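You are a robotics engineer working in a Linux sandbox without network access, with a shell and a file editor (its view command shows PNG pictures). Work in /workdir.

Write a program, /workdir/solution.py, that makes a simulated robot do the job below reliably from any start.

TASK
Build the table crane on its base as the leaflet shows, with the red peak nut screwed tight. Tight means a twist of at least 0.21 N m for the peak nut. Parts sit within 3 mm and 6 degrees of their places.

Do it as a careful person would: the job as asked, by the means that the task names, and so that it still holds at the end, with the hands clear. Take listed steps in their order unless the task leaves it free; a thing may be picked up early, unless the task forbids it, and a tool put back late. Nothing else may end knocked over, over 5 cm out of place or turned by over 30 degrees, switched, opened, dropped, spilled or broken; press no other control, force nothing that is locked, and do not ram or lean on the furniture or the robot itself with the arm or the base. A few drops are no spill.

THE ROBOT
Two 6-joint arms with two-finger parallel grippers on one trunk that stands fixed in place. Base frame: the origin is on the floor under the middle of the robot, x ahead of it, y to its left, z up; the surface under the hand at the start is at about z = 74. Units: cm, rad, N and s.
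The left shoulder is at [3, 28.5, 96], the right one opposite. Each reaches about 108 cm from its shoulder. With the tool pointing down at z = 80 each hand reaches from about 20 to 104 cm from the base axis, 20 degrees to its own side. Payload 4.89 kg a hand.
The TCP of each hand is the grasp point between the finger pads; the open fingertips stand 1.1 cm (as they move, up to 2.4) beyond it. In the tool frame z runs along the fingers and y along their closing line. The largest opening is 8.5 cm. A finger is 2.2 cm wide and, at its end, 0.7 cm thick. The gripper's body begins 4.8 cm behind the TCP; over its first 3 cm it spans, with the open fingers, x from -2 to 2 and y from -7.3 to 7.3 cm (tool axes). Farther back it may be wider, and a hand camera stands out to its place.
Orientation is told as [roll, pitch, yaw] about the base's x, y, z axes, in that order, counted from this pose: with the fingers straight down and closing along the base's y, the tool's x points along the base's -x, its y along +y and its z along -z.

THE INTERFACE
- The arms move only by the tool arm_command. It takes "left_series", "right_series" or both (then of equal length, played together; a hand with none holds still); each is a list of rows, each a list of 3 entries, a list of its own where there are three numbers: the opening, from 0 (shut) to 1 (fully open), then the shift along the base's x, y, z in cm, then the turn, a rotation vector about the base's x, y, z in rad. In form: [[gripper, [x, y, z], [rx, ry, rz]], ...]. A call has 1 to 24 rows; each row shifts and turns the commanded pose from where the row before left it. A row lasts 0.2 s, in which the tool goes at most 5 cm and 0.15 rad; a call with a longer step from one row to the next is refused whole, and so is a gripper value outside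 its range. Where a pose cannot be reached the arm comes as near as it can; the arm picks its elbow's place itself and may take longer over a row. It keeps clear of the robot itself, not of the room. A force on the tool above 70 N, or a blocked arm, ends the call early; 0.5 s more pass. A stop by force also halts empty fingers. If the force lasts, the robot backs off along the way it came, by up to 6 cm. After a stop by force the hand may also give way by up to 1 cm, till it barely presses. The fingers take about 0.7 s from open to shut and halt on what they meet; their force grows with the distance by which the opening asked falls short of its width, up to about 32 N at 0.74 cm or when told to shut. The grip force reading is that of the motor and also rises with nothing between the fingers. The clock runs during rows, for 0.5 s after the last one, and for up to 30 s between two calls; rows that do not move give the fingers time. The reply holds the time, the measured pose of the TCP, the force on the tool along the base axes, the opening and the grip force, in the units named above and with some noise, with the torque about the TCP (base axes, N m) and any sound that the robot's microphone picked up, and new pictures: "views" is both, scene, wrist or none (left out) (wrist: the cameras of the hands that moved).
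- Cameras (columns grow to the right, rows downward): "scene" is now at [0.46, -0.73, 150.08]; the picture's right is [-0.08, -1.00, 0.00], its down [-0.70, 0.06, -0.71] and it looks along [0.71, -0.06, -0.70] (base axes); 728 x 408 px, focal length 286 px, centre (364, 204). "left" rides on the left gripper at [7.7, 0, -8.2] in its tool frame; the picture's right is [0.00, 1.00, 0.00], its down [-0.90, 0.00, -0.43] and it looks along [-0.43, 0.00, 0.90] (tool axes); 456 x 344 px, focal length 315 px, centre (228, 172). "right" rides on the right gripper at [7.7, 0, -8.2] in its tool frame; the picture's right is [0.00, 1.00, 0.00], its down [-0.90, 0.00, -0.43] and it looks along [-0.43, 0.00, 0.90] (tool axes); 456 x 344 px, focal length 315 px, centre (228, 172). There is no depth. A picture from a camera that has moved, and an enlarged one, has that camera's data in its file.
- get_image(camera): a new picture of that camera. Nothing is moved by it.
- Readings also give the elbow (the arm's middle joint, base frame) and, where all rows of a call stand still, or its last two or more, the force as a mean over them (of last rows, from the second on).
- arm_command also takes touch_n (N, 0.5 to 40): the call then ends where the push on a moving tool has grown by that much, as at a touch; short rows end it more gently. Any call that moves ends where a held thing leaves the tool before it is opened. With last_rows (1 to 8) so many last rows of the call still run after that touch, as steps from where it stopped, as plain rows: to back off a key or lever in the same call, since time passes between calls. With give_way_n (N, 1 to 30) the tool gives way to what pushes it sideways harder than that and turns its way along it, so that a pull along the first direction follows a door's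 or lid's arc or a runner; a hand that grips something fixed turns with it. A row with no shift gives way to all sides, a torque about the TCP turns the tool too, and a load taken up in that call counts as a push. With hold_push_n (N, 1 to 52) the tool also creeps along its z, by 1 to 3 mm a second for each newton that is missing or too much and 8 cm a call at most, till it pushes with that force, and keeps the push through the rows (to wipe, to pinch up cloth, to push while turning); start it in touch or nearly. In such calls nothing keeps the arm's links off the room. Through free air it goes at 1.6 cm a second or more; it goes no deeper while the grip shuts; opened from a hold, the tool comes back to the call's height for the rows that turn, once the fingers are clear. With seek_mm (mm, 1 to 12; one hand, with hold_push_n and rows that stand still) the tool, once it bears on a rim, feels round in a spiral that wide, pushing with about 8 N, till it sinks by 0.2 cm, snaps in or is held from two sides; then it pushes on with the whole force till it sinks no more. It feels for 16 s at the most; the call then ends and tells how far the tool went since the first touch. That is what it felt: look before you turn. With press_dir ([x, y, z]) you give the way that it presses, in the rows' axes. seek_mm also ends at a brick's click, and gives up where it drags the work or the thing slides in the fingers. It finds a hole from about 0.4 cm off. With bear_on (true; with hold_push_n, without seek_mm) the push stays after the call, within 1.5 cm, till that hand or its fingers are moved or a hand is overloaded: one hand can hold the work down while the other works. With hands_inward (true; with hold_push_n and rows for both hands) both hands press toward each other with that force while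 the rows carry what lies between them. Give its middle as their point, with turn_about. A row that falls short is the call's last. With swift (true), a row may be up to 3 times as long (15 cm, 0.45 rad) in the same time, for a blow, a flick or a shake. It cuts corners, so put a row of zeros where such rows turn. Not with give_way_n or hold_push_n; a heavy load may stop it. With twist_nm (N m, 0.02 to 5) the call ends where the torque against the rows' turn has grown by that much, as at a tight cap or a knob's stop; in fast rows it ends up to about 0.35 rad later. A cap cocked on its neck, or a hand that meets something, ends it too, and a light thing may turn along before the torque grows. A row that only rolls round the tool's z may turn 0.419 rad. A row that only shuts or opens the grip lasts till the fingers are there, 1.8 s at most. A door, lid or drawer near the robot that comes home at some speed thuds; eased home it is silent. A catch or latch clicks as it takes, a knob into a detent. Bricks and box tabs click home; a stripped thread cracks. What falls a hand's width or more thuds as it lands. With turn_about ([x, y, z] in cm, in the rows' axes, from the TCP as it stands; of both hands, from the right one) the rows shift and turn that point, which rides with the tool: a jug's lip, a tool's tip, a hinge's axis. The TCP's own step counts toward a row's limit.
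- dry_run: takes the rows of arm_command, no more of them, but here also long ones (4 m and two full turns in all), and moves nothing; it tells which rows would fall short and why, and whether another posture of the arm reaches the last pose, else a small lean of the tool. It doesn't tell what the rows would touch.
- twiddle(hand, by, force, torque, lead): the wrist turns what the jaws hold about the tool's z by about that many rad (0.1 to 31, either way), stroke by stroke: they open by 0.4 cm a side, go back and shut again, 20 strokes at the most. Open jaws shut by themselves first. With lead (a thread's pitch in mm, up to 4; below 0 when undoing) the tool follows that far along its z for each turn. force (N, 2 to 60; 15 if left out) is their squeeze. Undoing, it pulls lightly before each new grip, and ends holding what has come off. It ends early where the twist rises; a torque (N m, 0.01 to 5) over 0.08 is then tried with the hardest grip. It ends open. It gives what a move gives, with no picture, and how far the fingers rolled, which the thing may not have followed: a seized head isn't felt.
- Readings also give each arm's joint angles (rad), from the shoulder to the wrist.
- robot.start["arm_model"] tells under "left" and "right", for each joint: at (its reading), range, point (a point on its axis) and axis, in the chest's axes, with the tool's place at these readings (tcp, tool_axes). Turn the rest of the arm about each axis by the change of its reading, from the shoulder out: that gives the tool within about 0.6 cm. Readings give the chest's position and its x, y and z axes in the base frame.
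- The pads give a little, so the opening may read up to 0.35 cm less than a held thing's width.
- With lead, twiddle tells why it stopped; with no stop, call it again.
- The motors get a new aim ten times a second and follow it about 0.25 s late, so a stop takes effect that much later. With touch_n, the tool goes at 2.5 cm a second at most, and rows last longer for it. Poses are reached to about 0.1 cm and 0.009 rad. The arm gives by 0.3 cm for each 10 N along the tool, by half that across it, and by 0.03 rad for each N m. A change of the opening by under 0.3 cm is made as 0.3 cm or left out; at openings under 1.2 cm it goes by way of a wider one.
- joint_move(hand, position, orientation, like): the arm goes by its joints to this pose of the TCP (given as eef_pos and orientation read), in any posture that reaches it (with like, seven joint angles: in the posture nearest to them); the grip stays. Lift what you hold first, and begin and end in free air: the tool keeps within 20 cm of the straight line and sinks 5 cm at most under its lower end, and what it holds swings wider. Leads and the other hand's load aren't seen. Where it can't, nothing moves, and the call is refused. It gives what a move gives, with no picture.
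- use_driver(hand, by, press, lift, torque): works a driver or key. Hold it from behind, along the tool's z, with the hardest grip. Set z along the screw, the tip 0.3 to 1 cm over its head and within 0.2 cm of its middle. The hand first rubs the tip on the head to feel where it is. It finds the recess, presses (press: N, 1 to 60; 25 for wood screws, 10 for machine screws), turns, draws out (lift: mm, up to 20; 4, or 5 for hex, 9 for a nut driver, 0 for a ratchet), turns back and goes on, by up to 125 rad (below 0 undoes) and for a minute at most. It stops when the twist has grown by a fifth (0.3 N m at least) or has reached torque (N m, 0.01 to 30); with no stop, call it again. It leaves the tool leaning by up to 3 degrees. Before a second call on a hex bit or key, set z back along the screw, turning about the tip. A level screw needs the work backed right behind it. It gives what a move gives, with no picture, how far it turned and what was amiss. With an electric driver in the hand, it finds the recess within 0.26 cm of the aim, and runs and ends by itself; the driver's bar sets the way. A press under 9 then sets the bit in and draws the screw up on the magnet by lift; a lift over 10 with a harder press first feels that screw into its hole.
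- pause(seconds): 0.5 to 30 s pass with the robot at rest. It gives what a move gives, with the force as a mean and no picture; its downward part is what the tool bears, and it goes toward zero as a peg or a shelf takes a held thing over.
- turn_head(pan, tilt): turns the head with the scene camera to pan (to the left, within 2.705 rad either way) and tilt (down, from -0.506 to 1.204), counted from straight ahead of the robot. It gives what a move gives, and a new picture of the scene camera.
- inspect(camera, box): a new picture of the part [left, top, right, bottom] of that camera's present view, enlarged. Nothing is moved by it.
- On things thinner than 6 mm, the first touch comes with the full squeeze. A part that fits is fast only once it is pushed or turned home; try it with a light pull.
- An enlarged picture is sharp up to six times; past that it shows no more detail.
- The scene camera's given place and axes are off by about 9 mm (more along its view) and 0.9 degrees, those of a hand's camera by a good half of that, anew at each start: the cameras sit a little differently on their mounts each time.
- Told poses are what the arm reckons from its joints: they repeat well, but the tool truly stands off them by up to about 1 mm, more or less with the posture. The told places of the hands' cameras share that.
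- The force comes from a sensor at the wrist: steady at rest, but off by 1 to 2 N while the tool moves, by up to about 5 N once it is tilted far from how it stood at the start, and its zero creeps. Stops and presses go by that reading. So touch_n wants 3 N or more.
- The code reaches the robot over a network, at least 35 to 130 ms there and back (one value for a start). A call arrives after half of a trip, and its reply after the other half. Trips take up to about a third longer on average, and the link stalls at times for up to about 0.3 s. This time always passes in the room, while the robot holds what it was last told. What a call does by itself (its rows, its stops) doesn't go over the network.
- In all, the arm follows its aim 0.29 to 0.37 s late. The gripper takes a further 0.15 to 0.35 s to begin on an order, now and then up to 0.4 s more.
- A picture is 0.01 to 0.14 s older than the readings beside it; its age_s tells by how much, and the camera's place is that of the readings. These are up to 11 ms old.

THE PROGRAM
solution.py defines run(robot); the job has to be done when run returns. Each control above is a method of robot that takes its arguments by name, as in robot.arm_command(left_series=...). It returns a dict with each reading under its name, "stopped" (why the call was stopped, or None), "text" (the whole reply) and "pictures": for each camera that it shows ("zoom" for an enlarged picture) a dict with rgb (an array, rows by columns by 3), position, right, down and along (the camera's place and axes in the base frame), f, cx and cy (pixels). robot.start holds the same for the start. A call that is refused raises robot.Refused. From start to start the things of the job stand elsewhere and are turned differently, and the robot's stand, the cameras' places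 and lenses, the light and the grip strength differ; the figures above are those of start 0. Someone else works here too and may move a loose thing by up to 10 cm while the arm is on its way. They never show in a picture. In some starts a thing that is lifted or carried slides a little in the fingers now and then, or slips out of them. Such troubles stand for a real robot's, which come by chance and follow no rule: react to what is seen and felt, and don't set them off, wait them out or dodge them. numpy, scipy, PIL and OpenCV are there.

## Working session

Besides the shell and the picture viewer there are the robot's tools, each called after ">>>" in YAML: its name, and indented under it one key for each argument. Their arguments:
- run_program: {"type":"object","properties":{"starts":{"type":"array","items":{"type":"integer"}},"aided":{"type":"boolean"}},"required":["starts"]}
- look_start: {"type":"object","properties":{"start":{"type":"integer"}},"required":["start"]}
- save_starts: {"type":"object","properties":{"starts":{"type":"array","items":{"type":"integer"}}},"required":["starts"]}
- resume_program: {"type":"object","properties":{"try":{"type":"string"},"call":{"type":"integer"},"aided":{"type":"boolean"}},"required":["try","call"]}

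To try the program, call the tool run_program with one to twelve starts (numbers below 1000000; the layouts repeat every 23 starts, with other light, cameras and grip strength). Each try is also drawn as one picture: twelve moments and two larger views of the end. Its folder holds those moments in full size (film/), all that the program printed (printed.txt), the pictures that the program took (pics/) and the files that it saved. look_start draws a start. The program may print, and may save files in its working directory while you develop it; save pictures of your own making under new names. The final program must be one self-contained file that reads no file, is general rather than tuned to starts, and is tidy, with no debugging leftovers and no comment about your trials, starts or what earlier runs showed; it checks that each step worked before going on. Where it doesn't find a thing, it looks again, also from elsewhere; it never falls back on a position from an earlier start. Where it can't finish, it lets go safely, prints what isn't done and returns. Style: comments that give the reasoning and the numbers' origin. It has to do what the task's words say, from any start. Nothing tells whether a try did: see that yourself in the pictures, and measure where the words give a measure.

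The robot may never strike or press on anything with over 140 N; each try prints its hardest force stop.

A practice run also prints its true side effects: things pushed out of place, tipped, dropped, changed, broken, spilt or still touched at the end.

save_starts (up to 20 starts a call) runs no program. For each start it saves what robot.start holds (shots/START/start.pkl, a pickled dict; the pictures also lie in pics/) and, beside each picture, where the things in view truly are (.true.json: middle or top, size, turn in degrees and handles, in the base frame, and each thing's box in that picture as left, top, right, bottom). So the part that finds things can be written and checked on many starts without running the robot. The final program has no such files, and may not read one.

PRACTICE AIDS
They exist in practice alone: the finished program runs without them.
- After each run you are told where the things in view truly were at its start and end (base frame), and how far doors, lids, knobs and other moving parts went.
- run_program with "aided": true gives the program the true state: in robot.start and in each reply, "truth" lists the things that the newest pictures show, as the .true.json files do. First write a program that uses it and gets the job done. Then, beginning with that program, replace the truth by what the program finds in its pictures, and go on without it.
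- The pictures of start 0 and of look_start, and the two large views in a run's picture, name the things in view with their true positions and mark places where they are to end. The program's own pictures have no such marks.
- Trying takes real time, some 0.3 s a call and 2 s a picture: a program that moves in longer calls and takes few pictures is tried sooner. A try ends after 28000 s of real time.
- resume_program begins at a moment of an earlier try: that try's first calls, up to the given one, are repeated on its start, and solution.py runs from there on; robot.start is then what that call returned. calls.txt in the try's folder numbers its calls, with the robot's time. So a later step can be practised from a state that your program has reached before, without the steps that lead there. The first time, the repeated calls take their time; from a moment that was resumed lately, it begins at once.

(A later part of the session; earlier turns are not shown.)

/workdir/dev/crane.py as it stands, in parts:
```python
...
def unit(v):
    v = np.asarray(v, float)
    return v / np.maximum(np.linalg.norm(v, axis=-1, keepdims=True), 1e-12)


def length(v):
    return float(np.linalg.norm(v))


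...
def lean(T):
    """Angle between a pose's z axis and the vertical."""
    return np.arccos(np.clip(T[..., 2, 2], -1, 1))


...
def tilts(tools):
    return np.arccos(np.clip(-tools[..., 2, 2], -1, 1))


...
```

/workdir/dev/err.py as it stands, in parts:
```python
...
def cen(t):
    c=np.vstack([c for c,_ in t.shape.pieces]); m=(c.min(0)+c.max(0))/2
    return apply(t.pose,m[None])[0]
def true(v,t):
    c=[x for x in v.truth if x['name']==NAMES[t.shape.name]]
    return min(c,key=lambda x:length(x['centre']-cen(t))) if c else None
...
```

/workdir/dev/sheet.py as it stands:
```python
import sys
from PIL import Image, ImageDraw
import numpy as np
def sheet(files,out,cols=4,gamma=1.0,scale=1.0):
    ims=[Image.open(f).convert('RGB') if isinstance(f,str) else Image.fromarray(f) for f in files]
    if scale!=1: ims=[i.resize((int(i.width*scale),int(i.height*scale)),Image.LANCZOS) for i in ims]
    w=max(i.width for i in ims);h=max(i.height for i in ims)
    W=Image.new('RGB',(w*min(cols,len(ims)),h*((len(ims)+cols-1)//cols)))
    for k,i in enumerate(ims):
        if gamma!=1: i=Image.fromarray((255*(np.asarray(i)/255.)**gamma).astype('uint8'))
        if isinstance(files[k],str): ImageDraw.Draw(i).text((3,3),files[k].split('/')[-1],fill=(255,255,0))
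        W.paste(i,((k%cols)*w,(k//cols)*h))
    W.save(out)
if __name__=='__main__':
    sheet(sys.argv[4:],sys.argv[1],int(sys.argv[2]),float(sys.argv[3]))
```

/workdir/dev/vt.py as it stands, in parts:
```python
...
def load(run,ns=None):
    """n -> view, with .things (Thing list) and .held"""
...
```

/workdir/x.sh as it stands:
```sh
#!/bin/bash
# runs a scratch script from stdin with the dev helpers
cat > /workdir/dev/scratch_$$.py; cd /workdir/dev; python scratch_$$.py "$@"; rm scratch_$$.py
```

```bash
cd /workdir; ./x.sh <<'EOF'
from vt import *
for run,side,rng in (('017_start6','right',(240,266)),('017_start6','right',(280,285)),('017_start10','right',(394,433)),('017_start10','left',(474,483))):
    L=[x for x in rec.load(run) if x[0]!='note']
    print(run)
    for n,(name,k,r,tag) in enumerate(L):
        if rng[0]<=n<=rng[1] and side+'_wrist_force' in r:
            print(n,name[:5],len(k.get(side+'_series',[])),'z %.2f'%r[side+'_eef_pos'][2],r[side+'_wrist_force'],r[side+'_torque'],'STOP' if r['stopped'] else '')
print(L[431][2]['text'])
print(L[430][2]['text'])
EOF
```

```text
017_start6
241 arm_c 2 z 99.42 [0.6, 1.0, 0.2] [-0.16, 0.08, 0.0] 
243 arm_c 2 z 99.28 [0.2, 1.1, 0.4] [-0.18, 0.03, 0.0] 
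244 arm_c 10 z 98.18 [1.1, 0.7, 0.4] [-0.16, 0.11, 0.0] 
246 arm_c 6 z 97.74 [0.7, 0.1, 0.3] [-0.09, 0.06, 0.02] 
247 arm_c 1 z 97.74 [0.4, 0.5, 0.6] [-0.1, 0.06, 0.01] 
248 arm_c 6 z 103.75 [-0.2, 0.8, 0.5] [-0.14, -0.01, -0.03] 
250 arm_c 18 z 106.52 [-0.1, 1.1, 0.7] [-0.16, 0.01, -0.01] 
251 arm_c 18 z 83.20 [-0.2, 0.8, 0.9] [-0.1, -0.03, -0.01] 
253 arm_c 6 z 77.19 [0.7, 0.9, 0.8] [-0.12, 0.11, -0.04] 
254 arm_c 1 z 77.20 [0.5, 0.6, 1.1] [-0.07, 0.08, -0.04] 
255 arm_c 15 z 106.90 [-0.3, 0.7, 0.4] [-0.09, 0.0, -0.03] 
256 arm_c 15 z 103.92 [-1.7, 1.4, 0.6] [-0.14, -0.07, -0.15] 
258 arm_c 2 z 103.00 [-1.3, 1.6, 0.9] [-0.16, 0.0, -0.18] 
260 arm_c 2 z 102.99 [-1.5, 1.4, 1.0] [-0.13, 0.0, -0.15] 
261 arm_c 19 z 100.61 [-1.8, 1.4, 1.0] [-0.14, -0.02, -0.16] 
263 arm_c 22 z 97.69 [-1.7, 1.5, 1.7] [-0.16, 0.08, -0.14] 
265 arm_c 7 z 102.95 [-1.0, 1.6, 0.9] [-0.16, 0.02, -0.2] 
266 arm_c 2 z 103.98 [-1.1, 1.6, 0.8] [-0.18, 0.0, -0.21] 
017_start6
280 arm_c 2 z 102.92 [-1.6, 1.9, 0.8] [-0.17, -0.03, -0.22] 
281 arm_c 18 z 100.57 [-2.0, 1.2, 0.9] [-0.13, -0.02, -0.13] 
283 arm_c 21 z 97.82 [-1.7, 1.3, 1.1] [-0.14, -0.04, -0.15] 
285 arm_c 7 z 102.91 [-1.3, 1.8, 0.6] [-0.17, -0.05, -0.23] 
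017_start10
394 arm_c 8 z 100.27 [1.3, -4.1, -0.3] [0.39, 0.13, 0.14] 
396 arm_c 2 z 100.29 [1.3, -4.3, 0.0] [0.4, 0.13, 0.15] 
397 arm_c 11 z 99.33 [1.5, -3.6, 1.1] [0.37, 0.15, 0.15] STOP
399 arm_c 4 z 100.27 [1.6, -3.6, -0.6] [0.38, 0.19, 0.17] 
400 arm_c 9 z 101.29 [1.8, -4.1, -0.2] [0.38, 0.18, 0.21] 
402 arm_c 6 z 100.19 [1.0, -3.9, -0.1] [0.37, 0.11, 0.13] 
404 arm_c 2 z 100.17 [1.1, -3.7, -0.3] [0.36, 0.13, 0.13] 
405 arm_c 11 z 99.31 [1.8, -4.0, 0.9] [0.43, 0.17, 0.18] STOP
407 arm_c 4 z 100.11 [1.6, -3.9, -0.8] [0.43, 0.18, 0.17] 
408 arm_c 8 z 104.17 [1.7, -3.7, -0.1] [0.35, 0.19, 0.17] 
410 arm_c 8 z 100.07 [1.3, -3.9, 0.2] [0.35, 0.13, 0.14] 
412 arm_c 2 z 100.04 [1.7, -4.0, -0.3] [0.39, 0.19, 0.17] 
413 arm_c 11 z 99.34 [1.2, -3.9, 1.3] [0.39, 0.16, 0.16] STOP
415 arm_c 3 z 100.05 [1.3, -3.8, -0.7] [0.43, 0.13, 0.14] 
416 arm_c 9 z 101.17 [1.7, -4.2, 0.0] [0.4, 0.18, 0.18] 
418 arm_c 8 z 100.07 [1.3, -3.7, -0.2] [0.35, 0.13, 0.14] 
420 arm_c 2 z 100.08 [1.5, -4.0, -0.1] [0.37, 0.15, 0.15] 
421 arm_c 11 z 99.16 [1.2, -3.4, 1.8] [0.37, 0.15, 0.16] STOP
423 arm_c 4 z 100.00 [1.3, -3.9, -0.7] [0.41, 0.15, 0.13] 
424 arm_c 8 z 104.15 [1.7, -3.8, 0.0] [0.37, 0.18, 0.18] 
426 arm_c 8 z 100.08 [1.3, -4.1, 0.3] [0.34, 0.13, 0.15] 
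428 arm_c 2 z 100.07 [1.8, -4.1, -0.1] [0.4, 0.19, 0.18] 
429 arm_c 11 z 98.87 [1.6, -3.2, 0.1] [0.36, 0.19, 0.19] 
431 arm_c 5 z 98.55 [1.4, -3.0, 0.5] [0.39, 0.15, 0.16] 
432 arm_c 1 z 98.54 [1.7, -3.9, 0.3] [0.38, 0.17, 0.18] 
433 arm_c 9 z 104.51 [1.7, -3.8, 0.1] [0.4, 0.17, 0.18] 
017_start10
475 arm_c 2 z 99.70 [-0.9, 0.6, -1.5] [-0.09, -0.18, -0.03] 
477 arm_c 2 z 99.66 [-1.0, 0.3, -1.2] [-0.05, -0.16, -0.03] 
478 arm_c 10 z 98.56 [-1.3, 1.0, -1.1] [-0.15, -0.22, -0.06] 
480 arm_c 5 z 98.27 [-0.7, 0.8, -1.5] [-0.11, -0.18, -0.04] 
481 arm_c 1 z 98.27 [-1.0, 0.8, -1.2] [-0.13, -0.18, -0.05] 
482 arm_c 6 z 104.24 [-0.8, 0.3, -1.7] [-0.06, -0.19, -0.02] 
t: 1033.9
left_eef_pos: [42.03, 47.99, 107.91]
left_orientation: [-0.004, 0.002, 0.536]
left_wrist_force: [0.3, 0.0, -0.4]
left_torque: [-0.02, 0.04, 0.0]
left_finger_gap: 3.56
left_grip_force: 0.0
left_joint angles: [-0.543, -0.363, 0.0, 2.025, 1.662, 1.567, -0.007]
left_elbow: [-6.61, 33.6, 135.73]
right_eef_pos: [86.03, 11.09, 98.55]
right_orientation: [0.009, 0.682, -1.509]
right_wrist_force: [1.4, -3.0, 0.5]
right_torque: [0.39, 0.15, 0.16]
right_finger_gap: 3.0
right_grip_force: 44.0
right_joint angles: [0.288, 1.18, 0.0, 0.307, 1.679, 0.911, 1.864]
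right_elbow: [43.51, -30.2, 112.19]
right joints allow a turn about the tool's z of: [1.047, -4.887]
chest position: [-0.0, 0.01, 96.01]
chest axes: [[1.0, 0.0, 0.0], [0.0, 1.0, 0.0], [0.0, 0.0, 1.0]]
head pan, tilt: [0.086, 0.754]
taken
```

```bash
cd /workdir; ./x.sh <<'EOF'
from err import *
for run in ['017_start10','017_start1/','014_start0','014_start10','014_start19','014_start1/']:
    V=load(run); print(run); last=None
    for n,v in V.items():
        if v.held is not None and v.tag in('put_in','put_down') and v.truth:
            x=true(v,v.held)
            if x is None: continue
            y=v.tool[:3,1]; A=np.array([unit(np.cross(y,UP)),y,UP]); e=x['centre']-cen(v.held)
            dt=abs(x['tilt']-lean(v.held.pose)/DEG); dt=min(dt,abs(180-dt),abs(180-x['tilt']-lean(v.held.pose)/DEG))
            if length(e)>.22 or dt>2.5: print(' ',n,v.tag,v.held.shape.name,'tilt %.0f'%(tilts(v.tool)/DEG),'level',(A@e).round(2),'tool',(e@v.tool[:3,:3]).round(2),'tilt',x['tilt'],'bel %.0f'%(lean(v.held.pose)/DEG),'gap',v.gap)
EOF
```

```text
017_start10
  83 put_in slab tilt 0 level [ 0.09  0.03 -0.31] tool [-0.09  0.03  0.31] tilt 0 bel 0 gap 3.6
  162 put_down jib tilt 20 level [-0.37 -0.15 -0.47] tool [ 0.19 -0.15  0.57] tilt 6 bel 0 gap 3.12
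  203 put_down nut tilt 6 level [-0.01 -0.14 -0.03] tool [ 0.01 -0.14  0.03] tilt 95 bel 101 gap 4.48
  253 put_down nut tilt 6 level [ 0.05 -0.06  0.08] tool [-0.04 -0.06 -0.09] tilt 98 bel 101 gap 4.48
  276 put_down nut tilt 6 level [-0.01 -0.06 -0.01] tool [ 0.01 -0.06  0.01] tilt 97 bel 100 gap 4.48
  286 put_down nut tilt 6 level [ 0.01 -0.03  0.06] tool [-0.01 -0.03 -0.06] tilt 96 bel 100 gap 4.48
  297 put_down nut tilt 5 level [ 0.02 -0.09  0.05] tool [-0.02 -0.09 -0.05] tilt 97 bel 100 gap 4.48
  393 put_in cab tilt 40 level [ 0.11  0.02 -0.39] tool [-0.34  0.02  0.23] tilt 4 bel 0 gap 3.0
  395 put_in cab tilt 40 level [0.09 0.04 0.24] tool [ 0.09  0.04 -0.24] tilt 5 bel 0 gap 3.0
  401 put_in cab tilt 40 level [0.11 0.01 0.23] tool [ 0.07  0.01 -0.25] tilt 5 bel 0 gap 3.0
  403 put_in cab tilt 40 level [0.15 0.09 0.16] tool [-0.01  0.09 -0.22] tilt 5 bel 0 gap 3.0
  409 put_in cab tilt 39 level [0.11 0.06 0.11] tool [-0.01  0.06 -0.16] tilt 5 bel 0 gap 3.0
  411 put_in cab tilt 39 level [0.1  0.07 0.09] tool [-0.02  0.07 -0.13] tilt 6 bel 0 gap 3.0
  417 put_in cab tilt 39 level [ 0.06  0.09 -0.02] tool [-0.06  0.09 -0.02] tilt 6 bel 0 gap 3.0
  419 put_in cab tilt 39 level [0.09 0.07 0.13] tool [ 0.01  0.07 -0.16] tilt 5 bel 0 gap 3.0
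  425 put_in cab tilt 39 level [0.09 0.04 0.  ] tool [-0.07  0.04 -0.06] tilt 6 bel 1 gap 3.0
  427 put_in cab tilt 39 level [0.12 0.01 0.07] tool [-0.04  0.01 -0.13] tilt 5 bel 0 gap 3.0
  441 put_in hook tilt 50 level [ 0.29  0.02 -0.17] tool [-0.05  0.02  0.33] tilt 3 bel 0 gap 2.37
  443 put_in hook tilt 49 level [-0.24 -0.   -0.02] tool [ 0.18 -0.   -0.17] tilt 1 bel 0 gap 2.37
  520 put_in counterweight tilt 30 level [-0.06  0.04 -0.32] tool [-0.1   0.04  0.3 ] tilt 179 bel 0 gap 2.8
017_start1/
  177 put_in jib tilt 0 level [ 0.03  0.06 -0.21] tool [-0.03  0.06  0.21] tilt 10 bel 0 gap 3.2
  179 put_in jib tilt 5 level [ 0.03  0.14 -0.07] tool [-0.03  0.14  0.06] tilt 6 bel 0 gap 3.2
  356 put_in counterweight tilt 10 level [-0.06 -0.   -0.22] tool [ 0.01 -0.    0.23] tilt 2 bel 0 gap 2.8
014_start0
014_start10
014_start19
  115 put_in mast tilt 0 level [ 0.14 -0.03 -0.56] tool [-0.14 -0.03  0.56] tilt 1 bel 0 gap 4.35
  199 put_down nut tilt 40 level [ 1.47 -0.07  0.08] tool [-1.18 -0.07  0.88] tilt 26 bel 0 gap 2.72
  209 put_in nut tilt 0 level [0.38 0.01 0.11] tool [-0.38  0.01 -0.11] tilt 1 bel 0 gap 2.72
  287 put_in hook tilt 30 level [2.41 0.07 1.23] tool [-2.7   0.07  0.14] tilt 63 bel 0 gap 2.36
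  289 put_in hook tilt 13 level [ 1.47 -0.02 -0.56] tool [-1.55 -0.02  0.23] tilt 20 bel 0 gap 2.36
014_start1/
  82 put_in slab tilt 3 level [ 0.01 -0.09  0.08] tool [-0.01 -0.09 -0.08] tilt 3 bel 0 gap 3.6
  111 put_in slab tilt 20 level [ 0.08 -0.01 -0.3 ] tool [ 0.02 -0.01  0.31] tilt 1 bel 0 gap 3.6
  299 put_down slab tilt 2 level [-0.02 -0.03 -0.4 ] tool [ 0.04 -0.03  0.4 ] tilt 0 bel 0 gap 3.6
  407 put_in slab tilt 22 level [0.09 0.   0.11] tool [-0.04  0.   -0.14] tilt 3 bel 0 gap 3.6
  551 put_down slab tilt 24 level [-0.08 -0.05  0.08] tool [ 0.04 -0.05 -0.1 ] tilt 3 bel 0 gap 3.6
```

```bash
cd /workdir && wc -l src/*.py && cat src/a_head.py src/b_kit.py
```

```text
   120 src/a_head.py
   222 src/b_kit.py
   146 src/c_body.py
   175 src/d_world.py
    97 src/e_hand.py
   475 src/f_plan.py
   233 src/g_view.py
   244 src/h_search.py
   402 src/i_watch.py
   398 src/j_build.py
  2512 total
"""Builds the table crane.

The hand cameras find the parts by fitting measured models of them to the
pictures.  A planner picks hand, grip and way for each part, and sets a part
down for a new grip where one grip can't serve both ends.  Each part is looked
at before it is taken, in the hand above its place, and again once it is there.

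Units are cm, rad and N.  A pose is a 4 x 4 matrix in the robot's base frame.
"""
import collections
import functools
import itertools
import math

import cv2
import numpy as np
from scipy.optimize import least_squares
from scipy.spatial import ConvexHull
from scipy.spatial.transform import Rotation

UP = np.array([0., 0., 1.])
DEG = math.pi / 180


def note(*a):
    pass


class Trouble(Exception):
    """A step went wrong; the text says how."""
    weight = 3    # how much of the patience with one step it uses up


class Changed(Trouble):
    """Something isn't where the plan has it."""
    weight = 1


class Dropped(Changed):
    def __init__(self, thing):
        super().__init__('the %s has left the fingers' % thing.shape.name)
        self.thing = thing


class Stuck(Trouble):
    """Trying again is unlikely to help."""
    weight = 15


def first(pair):
    return pair[0]


# ------------------------------------------------------------ rigid motions

def unit(v):
    v = np.asarray(v, float)
    return v / np.maximum(np.linalg.norm(v, axis=-1, keepdims=True), 1e-12)


def length(v):
    return float(np.linalg.norm(v))


def turn(vector):
    """Rotation matrix of a rotation vector (or of a stack of them)."""
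    return Rotation.from_rotvec(vector).as_matrix()


def turn_vector(R):
    return Rotation.from_matrix(R).as_rotvec()


def pose(p=(0, 0, 0), R=np.eye(3)):
    p, R = np.asarray(p, float), np.asarray(R, float)
    T = np.zeros(np.broadcast_shapes(p.shape[:-1], R.shape[:-2]) + (4, 4))
    T[..., :3, :3], T[..., :3, 3], T[..., 3, 3] = R, p, 1
    return T


def spin(angle):
    """Pose (or stack of poses) turned about z."""
    return pose(R=turn(np.multiply.outer(angle, UP)))


def inverse(T):
    R = np.swapaxes(T[..., :3, :3], -1, -2)
    return pose(-(R @ T[..., :3, 3:])[..., 0], R)


def apply(T, points):
    return np.asarray(points) @ np.swapaxes(T[..., :3, :3], -1, -2) + T[..., None, :3, 3]


def shifted(T, d):
    return pose(T[..., :3, 3] + d, T[..., :3, :3])


def turned_about(T, point, R):
    return pose(point) @ pose(R=R) @ pose(-np.asarray(point)) @ T


def apart(A, B):
    """Distance and angle between two poses."""
    return length(A[:3, 3] - B[:3, 3]), length(turn_vector(A[:3, :3].T @ B[:3, :3]))


def lean(T):
    """Angle between a pose's z axis and the vertical."""
    return np.arccos(np.clip(T[..., 2, 2], -1, 1))


def swing(a, b):
    """The least rotation that takes the unit vector a to b."""
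    axis = np.cross(a, b)
    if length(axis) < 1e-9:
        axis = np.cross(a, [.6, .8, 0])
    return turn(unit(axis) * math.acos(np.clip(np.dot(a, b), -1, 1)))


# ------------------------------------------------------------------ the kit

def outline(a, b, r, z):
    """Corners of a rectangle with half sides a, b and corner radius r, at height z."""
    if r >= max(a, b):
        t = (np.arange(24) + .5) * math.pi / 12
        xy = r * np.c_[np.cos(t), np.sin(t)]
    else:
        xy = []
        for k, (sx, sy) in enumerate([(1, 1), (-1, 1), (-1, -1), (1, -1)]):
            t = (k + np.linspace(0, 1, 4 if r else 1)) * math.pi / 2
            xy.append(np.c_[sx * (a - r) + r * np.cos(t), sy * (b - r) + r * np.sin(t)])
        xy = np.vstack(xy)
    return np.c_[xy, np.full(len(xy), float(z))]


def block(z0, z1, a, b, r=0.):
    return [(z0, a, b, r), (z1, a, b, r)]


def lathe(*rings):
    return [(z, r, r, r) for z, r in rings]


def spread(half, step):
    """Evenly spread values from -half to half, at most step apart."""
    return np.linspace(-half, half, int(math.ceil(2 * half / step - 1e-6)) + 1)


def grid(*axes):
    return np.array(list(itertools.product(*axes)), float)


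class Shape:
    """A kind of part: edges and colours for the cameras, solids and grips for the planner."""

    def __init__(self, name, turns, colour, step=.15):
        self.name, self.turns, self.colour, self.step = name, turns, colour, step
        # The motions that leave the part looking and fitting the same: so many turns about z.
        self.alike = spin(np.arange(turns) * 2 * math.pi / turns)
        self.round = turns > 4
        self.edges, self.pieces, self.hulls, self.prisms = [], [], [], []
        self.balls, self.faces = [], []

    def line(self, a, b, n1, n2, inner, weight=1.):
        """Sample points of an edge between two faces with the normals n1 and n2.  inner: how well it shows off the outline."""
        size = length(b - a)
        n = max(1, round(size / self.step))
        for t in (np.arange(n) + .5) / n:
            self.edges.append(np.r_[a + t * (b - a), (b - a) / size, n1, n2, inner, weight * size / n])

    def body(self, profile, at=(0, 0), colour=None, drawn=1., opaque=True):
        """A convex piece; profile lists (z, half x, half y, corner radius) from below.  drawn: how much its edges count."""
        rings = [outline(a, b, r, z) + [*at, 0] for z, a, b, r in profile]
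        sides = [unit(np.cross(np.roll(lo, -1, 0) - lo, hi - lo)) for lo, hi in zip(rings, rings[1:])]
        m = len(rings[0])
        if drawn:
            normals = [np.tile(-UP, (m, 1))] + sides + [np.tile(UP, (m, 1))]
            # A crease shows only by the light, and the less the flatter it is.
            for k, i in itertools.product(range(len(rings)), range(m)):
                n1, n2 = normals[k][i], normals[k + 1][i]
                self.line(rings[k][i], rings[k][(i + 1) % m], n1, n2, .6 * (1 - n1 @ n2), drawn)
                if k:
                    self.line(rings[k - 1][i], rings[k][i], sides[k - 1][i - 1], sides[k - 1][i], .6 * (m == 4), drawn)
        z0, z1 = profile[0][0], profile[-1][0]
        _, a, b, r = max(profile, key=lambda ring: ring[1])
        half, middle = np.array([a, b, (z1 - z0) / 2]), np.array([*at, (z0 + z1) / 2])
        self.prisms.append(np.r_[middle, half, r])
        # Balls that fill the piece stand for it while it is carried.
        size = np.clip(half.min(), .1, .7)
        for p in grid(*[spread(max(h - size, 0), 1.) for h in half]):
            if prism_distance(p, half, r) < -.6 * size:
                self.balls.append(np.r_[middle + p, size + .1])
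        corners = np.vstack(rings)
        self.pieces.append((corners, colour or self.colour))
        if opaque:
            self.hulls.append((np.unique(ConvexHull(corners).equations.round(5), axis=0), corners, colour or self.colour))
        return self

    def mark(self, ring, normal):
        """The edge of a hole or a mark in a flat face."""
        for p, q in zip(ring, np.roll(ring, -1, 0)):
            self.line(p, q, normal, normal, 1)
        return self

    def rim(self, z, a, b, r, at=(0, 0), normal=UP):
        return self.mark(outline(a, b, r, z) + [*at, 0], normal)

    def face(self, axis, middle, half, cost=0.):
        """A block (middle, half sizes) that the pads may take across the given axis."""
        self.faces.append((axis, np.array(middle, float), np.array(half, float), cost))
        return self

    def likest(self, T, other):
        """Of the poses that are alike to T, the one that is turned most like another."""
        poses = T @ self.alike
        return poses[(poses[:, :3, :3] * other[:3, :3]).sum((1, 2)).argmax()]

    def finish(self, weight_at, *downs, reversible=False):
        """downs: for each way in which the part can lie, its direction that then points down; the usual one first."""
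        self.edges, self.prisms, self.balls = np.reshape(self.edges, (-1, 14)), np.array(self.prisms), np.array(self.balls)
        corners = np.vstack([corners for corners, _ in self.pieces])
        self.corners = corners[ConvexHull(corners).vertices]
        self.middle = np.array(weight_at, float)
        self.radius = np.linalg.norm(self.corners - self.middle, axis=1).max()
        if reversible:
            self.alike = np.concatenate([self.alike, turned_about(self.alike, self.middle, turn([math.pi, 0, 0]))])
        # Quarter and half turns that leave about the same outline, so that a rough search can't tell them apart.
        low, high, self.lookalikes = corners.min(0), corners.max(0), [np.eye(4)]
        for R in Rotation.create_group('O').as_matrix():
            T = turned_about(np.eye(4), (low + high) / 2, R)
            new = all(apart(self.likest(T, other), other)[1] > .1 for other in self.lookalikes)
            if new and np.allclose(np.abs(R) @ (high - low), high - low, rtol=.2):
                self.lookalikes.append(T)
        self.grips = list_grips(self)
        self.rests = np.array([self.lowered(down) for down in unit(downs)])
        self.downs = -(self.rests[:, None] @ self.alike)[..., 2, :3]
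        return self

    def lowered(self, down):
        """The pose in which the part touches the plane z = 0, with this direction of it pointing down."""
        return pose((self.corners @ down).max() * UP, swing(down, -UP))

    def skin(self):
        """Points on the part's surface, about 0.25 cm apart."""
        points = []
        for *middle, a, b, c, r in self.prisms:
            cloud = grid(spread(a, .25), spread(b, .25), spread(c, .25))
            points.append(middle + cloud[np.abs(prism_distance(cloud, [a, b, c], r) + .08) < .13])
        return np.vstack(points)


def prism_distance(p, half, r):
    """Signed distance of points from an upright block with corner radius r, centred on 0."""
    q = np.abs(p) - half
    qx, qy, qz = q[..., 0] + r, q[..., 1] + r, q[..., 2]
    side = np.hypot(np.maximum(qx, 0), np.maximum(qy, 0)) + np.minimum(np.maximum(qx, qy), 0) - r
    return np.hypot(np.maximum(side, 0), np.maximum(qz, 0)) + np.minimum(np.maximum(side, qz), 0)


def make_kit():
    """The kit's parts, as measured in close-ups.  Each origin lies where the part bears on the one below."""
    x, y = np.eye(3)[:2]

    def spigot(z):
        return block(z, z + 1, 1.5, 1.5, .2) + [(z + 1.2, 1.3, 1.3, .1)]

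    base = Shape('base', 1, 'dark', .25).body(block(0, 1, 8, 6.5, .6))
    base.body(block(1, 1.6, 2.2, 2.2, .2), colour='orange').body(spigot(1.6), colour='orange')
    for at in grid((-5.8, 5.8), (-2.8, 2.8)):
        base.body(lathe((1, .3), (3.65, .3), (3.8, .2)), at, 'any')
    base.body(block(1, 1.01, 3.2, .15), (0, -6.2), 'yellow')
    base.face(0, (0, 0, 2.2), (1.5, 1.3, .4)).face(1, (0, 0, 2.2), (1.3, 1.5, .4)).finish((0, 0, .6), -UP)

    slab = Shape('slab', 2, 'stone').body(block(0, 1.6, 1.8, 4.5, .25))
    for at in ((0, -2.8), (0, 2.8)):
        slab.rim(0, .34, .34, .34, at, -UP).rim(1.6, .34, .34, .34, at)
    slab.face(0, (0, 0, .8), (1.8, 4.2, .8)).face(2, (0, 0, .8), (1.8, 4.2, .8), .5)
    slab.finish((0, 0, .8), -UP, x, y, reversible=True)

    mast = Shape('mast', 4, 'orange').body(block(0, 5.4, 2.2, 2.2, .2)).body(spigot(5.4)).rim(0, 1.55, 1.55, .2, normal=-UP)
    mast.face(0, (0, 0, 3.9), (2.2, 2, 1.5)).finish((0, 0, 3), -UP, x, UP)

    deck = Shape('deck', 1, 'black').body(block(0, 1.3, 2.2, 2.2, .2)).body(lathe((1.3, 2.68), (1.7, 2.68)))
    deck.body(block(1.8, 2.3, 2.2, 3.8, .1), (0, -1.6))
    deck.body(lathe((2.3, .4), (5.35, .4), (5.5, .3)), colour='any')
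    deck.body(lathe((2.3, .3), (3.7, .3), (3.8, .2)), (-1.4, 0), 'any')
    deck.body(block(2.3, 3.15, .7, .7, .15) + [(3.3, .55, .55, .1)], (0, -3.9))
    deck.face(0, (0, 0, 1.5), (2.68, .6, .2))
    deck.finish((0, -.5, 1.6), -UP, (.94, 0, -.33), (-.94, 0, -.33), (0, .94, -.33),
                (.86, 0, .51), (-.86, 0, .51), (0, .85, .53), (0, -.47, .88))

    jib = Shape('jib', 1, 'orange', .2).body(block(0, 2.2, 2.2, 1.5))
    jib.body(block(0, .4, 4.8, 1.8), (-7, 0)).body(block(.4, 1.2, 4, 1.8), (-7.8, 0))
    jib.body(block(0, 2.2, .2, 1.3), (15.9, 0)).body(block(0, 1, 1.5, 1.4), (17.5, 0))
    # The three chords are six-sided rods, which square bars match only roughly.
    for side, z in ((-1.1, .15), (1.1, .15), (0, 2.05)):
        jib.body(block(z - .15, z + .15, 6.75, .155), (8.95, side), drawn=.3)
    jib.body(block(0, 1.5, 6.75, .9), (8.95, 0), 'any', drawn=0, opaque=False)
    jib.rim(1.2, 1.55, 1.35, 0, (-5.7, 0)).rim(1.2, .65, 1.45, 0, (-8.95, 0)).rim(1.2, .65, 1.45, 0, (-10.75, 0))
    for at, top, r in ((0, 2.2, .45), (-1.4, 2.2, .34), (17.5, 1, .8)):
        jib.rim(top, r, r, r, (at, 0)).rim(0, r, r, r, (at, 0), -UP)
    jib.face(1, (0, 0, 1.1), (2.2, 1.5, 1.1)).finish((2, 0, .8), -UP, y, -y, UP)

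    nut = Shape('nut', 24, 'red', .1).body(lathe((0, .87), (.5, .87))).body(lathe((.5, 1.39), (1.6, 1.39)))
    nut.body(block(1.6, 3.6, .7, .7, .2), drawn=0, opaque=False)
    nut.body(lathe((3.6, 1), (3.8, 1), (4.4, .2))).rim(0, .45, .45, .45, normal=-UP)
    nut.face(1, (0, 0, 1.05), (.3, 1.39, .55)).finish((0, 0, 1.7), (.98, 0, .18), -UP)

    hook = Shape('hook', 24, 'yellow', .1).body(lathe((0, 1.2), (1.5, 1.2), (1.6, 1.1)))
    hook.body(lathe((-.9, .55), (-.7, .75), (0, .75))).body(lathe((-2.6, .11), (-.9, .11)), colour='any')
    hook.body(lathe((-3.8, .35), (-3.6, .55), (-2.8, .55), (-2.6, .35)))
    hook.body(lathe((-5, .5), (-3.8, .5)), colour='any', drawn=0, opaque=False)
    hook.face(1, (0, 0, .95), (.3, 1.2, .53)).finish((0, 0, .1), (.98, 0, -.17), UP)

    winch = Shape('winch', 2, 'blue', .1).body([(0, 1.4, 1.2, .1)] + block(.1, 1.2, 1.5, 1.3, .2))
    for side in (-1.15, 1.15):
        winch.body(block(1.2, 2.9, 1.1, .15) + [(3, 1.02, .07, 0)], (0, side))
    winch.body(block(1.3, 2.8, .7, 1), colour='any', drawn=0)
    winch.face(1, (0, 0, 2.1), (1.1, 1.3, .9)).face(0, (0, 0, .65), (1.5, 1.1, .55), .3)
    winch.finish((0, 0, 1.3), -UP, y, (.97, 0, .23), UP)

    cab = Shape('cab', 2, 'white', .1).body(block(0, 2.89, 1.5, 1.4, .25) + [(3, 1.39, 1.29, .14)])
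    cab.rim(0, .75, .75, .15, normal=-UP)
    for side in (1, -1):
        cab.mark(outline(1.03, .56, 0, 1.5 * side)[:, [2, 0, 1]] + 2.01 * UP, side * x)
        cab.mark(outline(1.13, .56, 0, 1.4 * side)[:, [0, 2, 1]] + 2.01 * UP, side * y)
    cab.face(0, (0, 0, 1.9), (1.5, 1.15, 1)).face(1, (0, 0, 1.9), (1.25, 1.4, 1)).finish((0, 0, 1.5), -UP, x, y, UP)

    weight = Shape('counterweight', 2, 'stone', .1)
    weight.body([(0, .52, 1.32, .05)] + block(.08, 2.92, .6, 1.4, .1) + [(3, .52, 1.32, .05)])
    weight.face(1, (0, 0, 2), (.5, 1.4, .9)).face(0, (0, 0, 2), (.6, 1.3, .9), .2)
    weight.finish((0, 0, 1.5), -UP, x, y, reversible=True)

    # The hook's stand is screwed to the table.
    stand = Shape('stand', 4, 'dark').body(block(0, 5.3, 2, 2, .4)).rim(5.3, .85, .85, .85).finish((0, 0, 2.65), -UP)
    # An A3 sheet, with a margin at its sides; it leans back by 16 degrees or a little more.
    leaflet = Shape('leaflet', 1, 'any').body(block(-1, 30, 1.5, 22.5), (1.5, 0), drawn=0).finish((1.5, 0, 15), -UP)
    return {s.name: s for s in (leaflet, base, mast, jib, deck, stand, slab, cab, winch, nut, hook, weight)}
```

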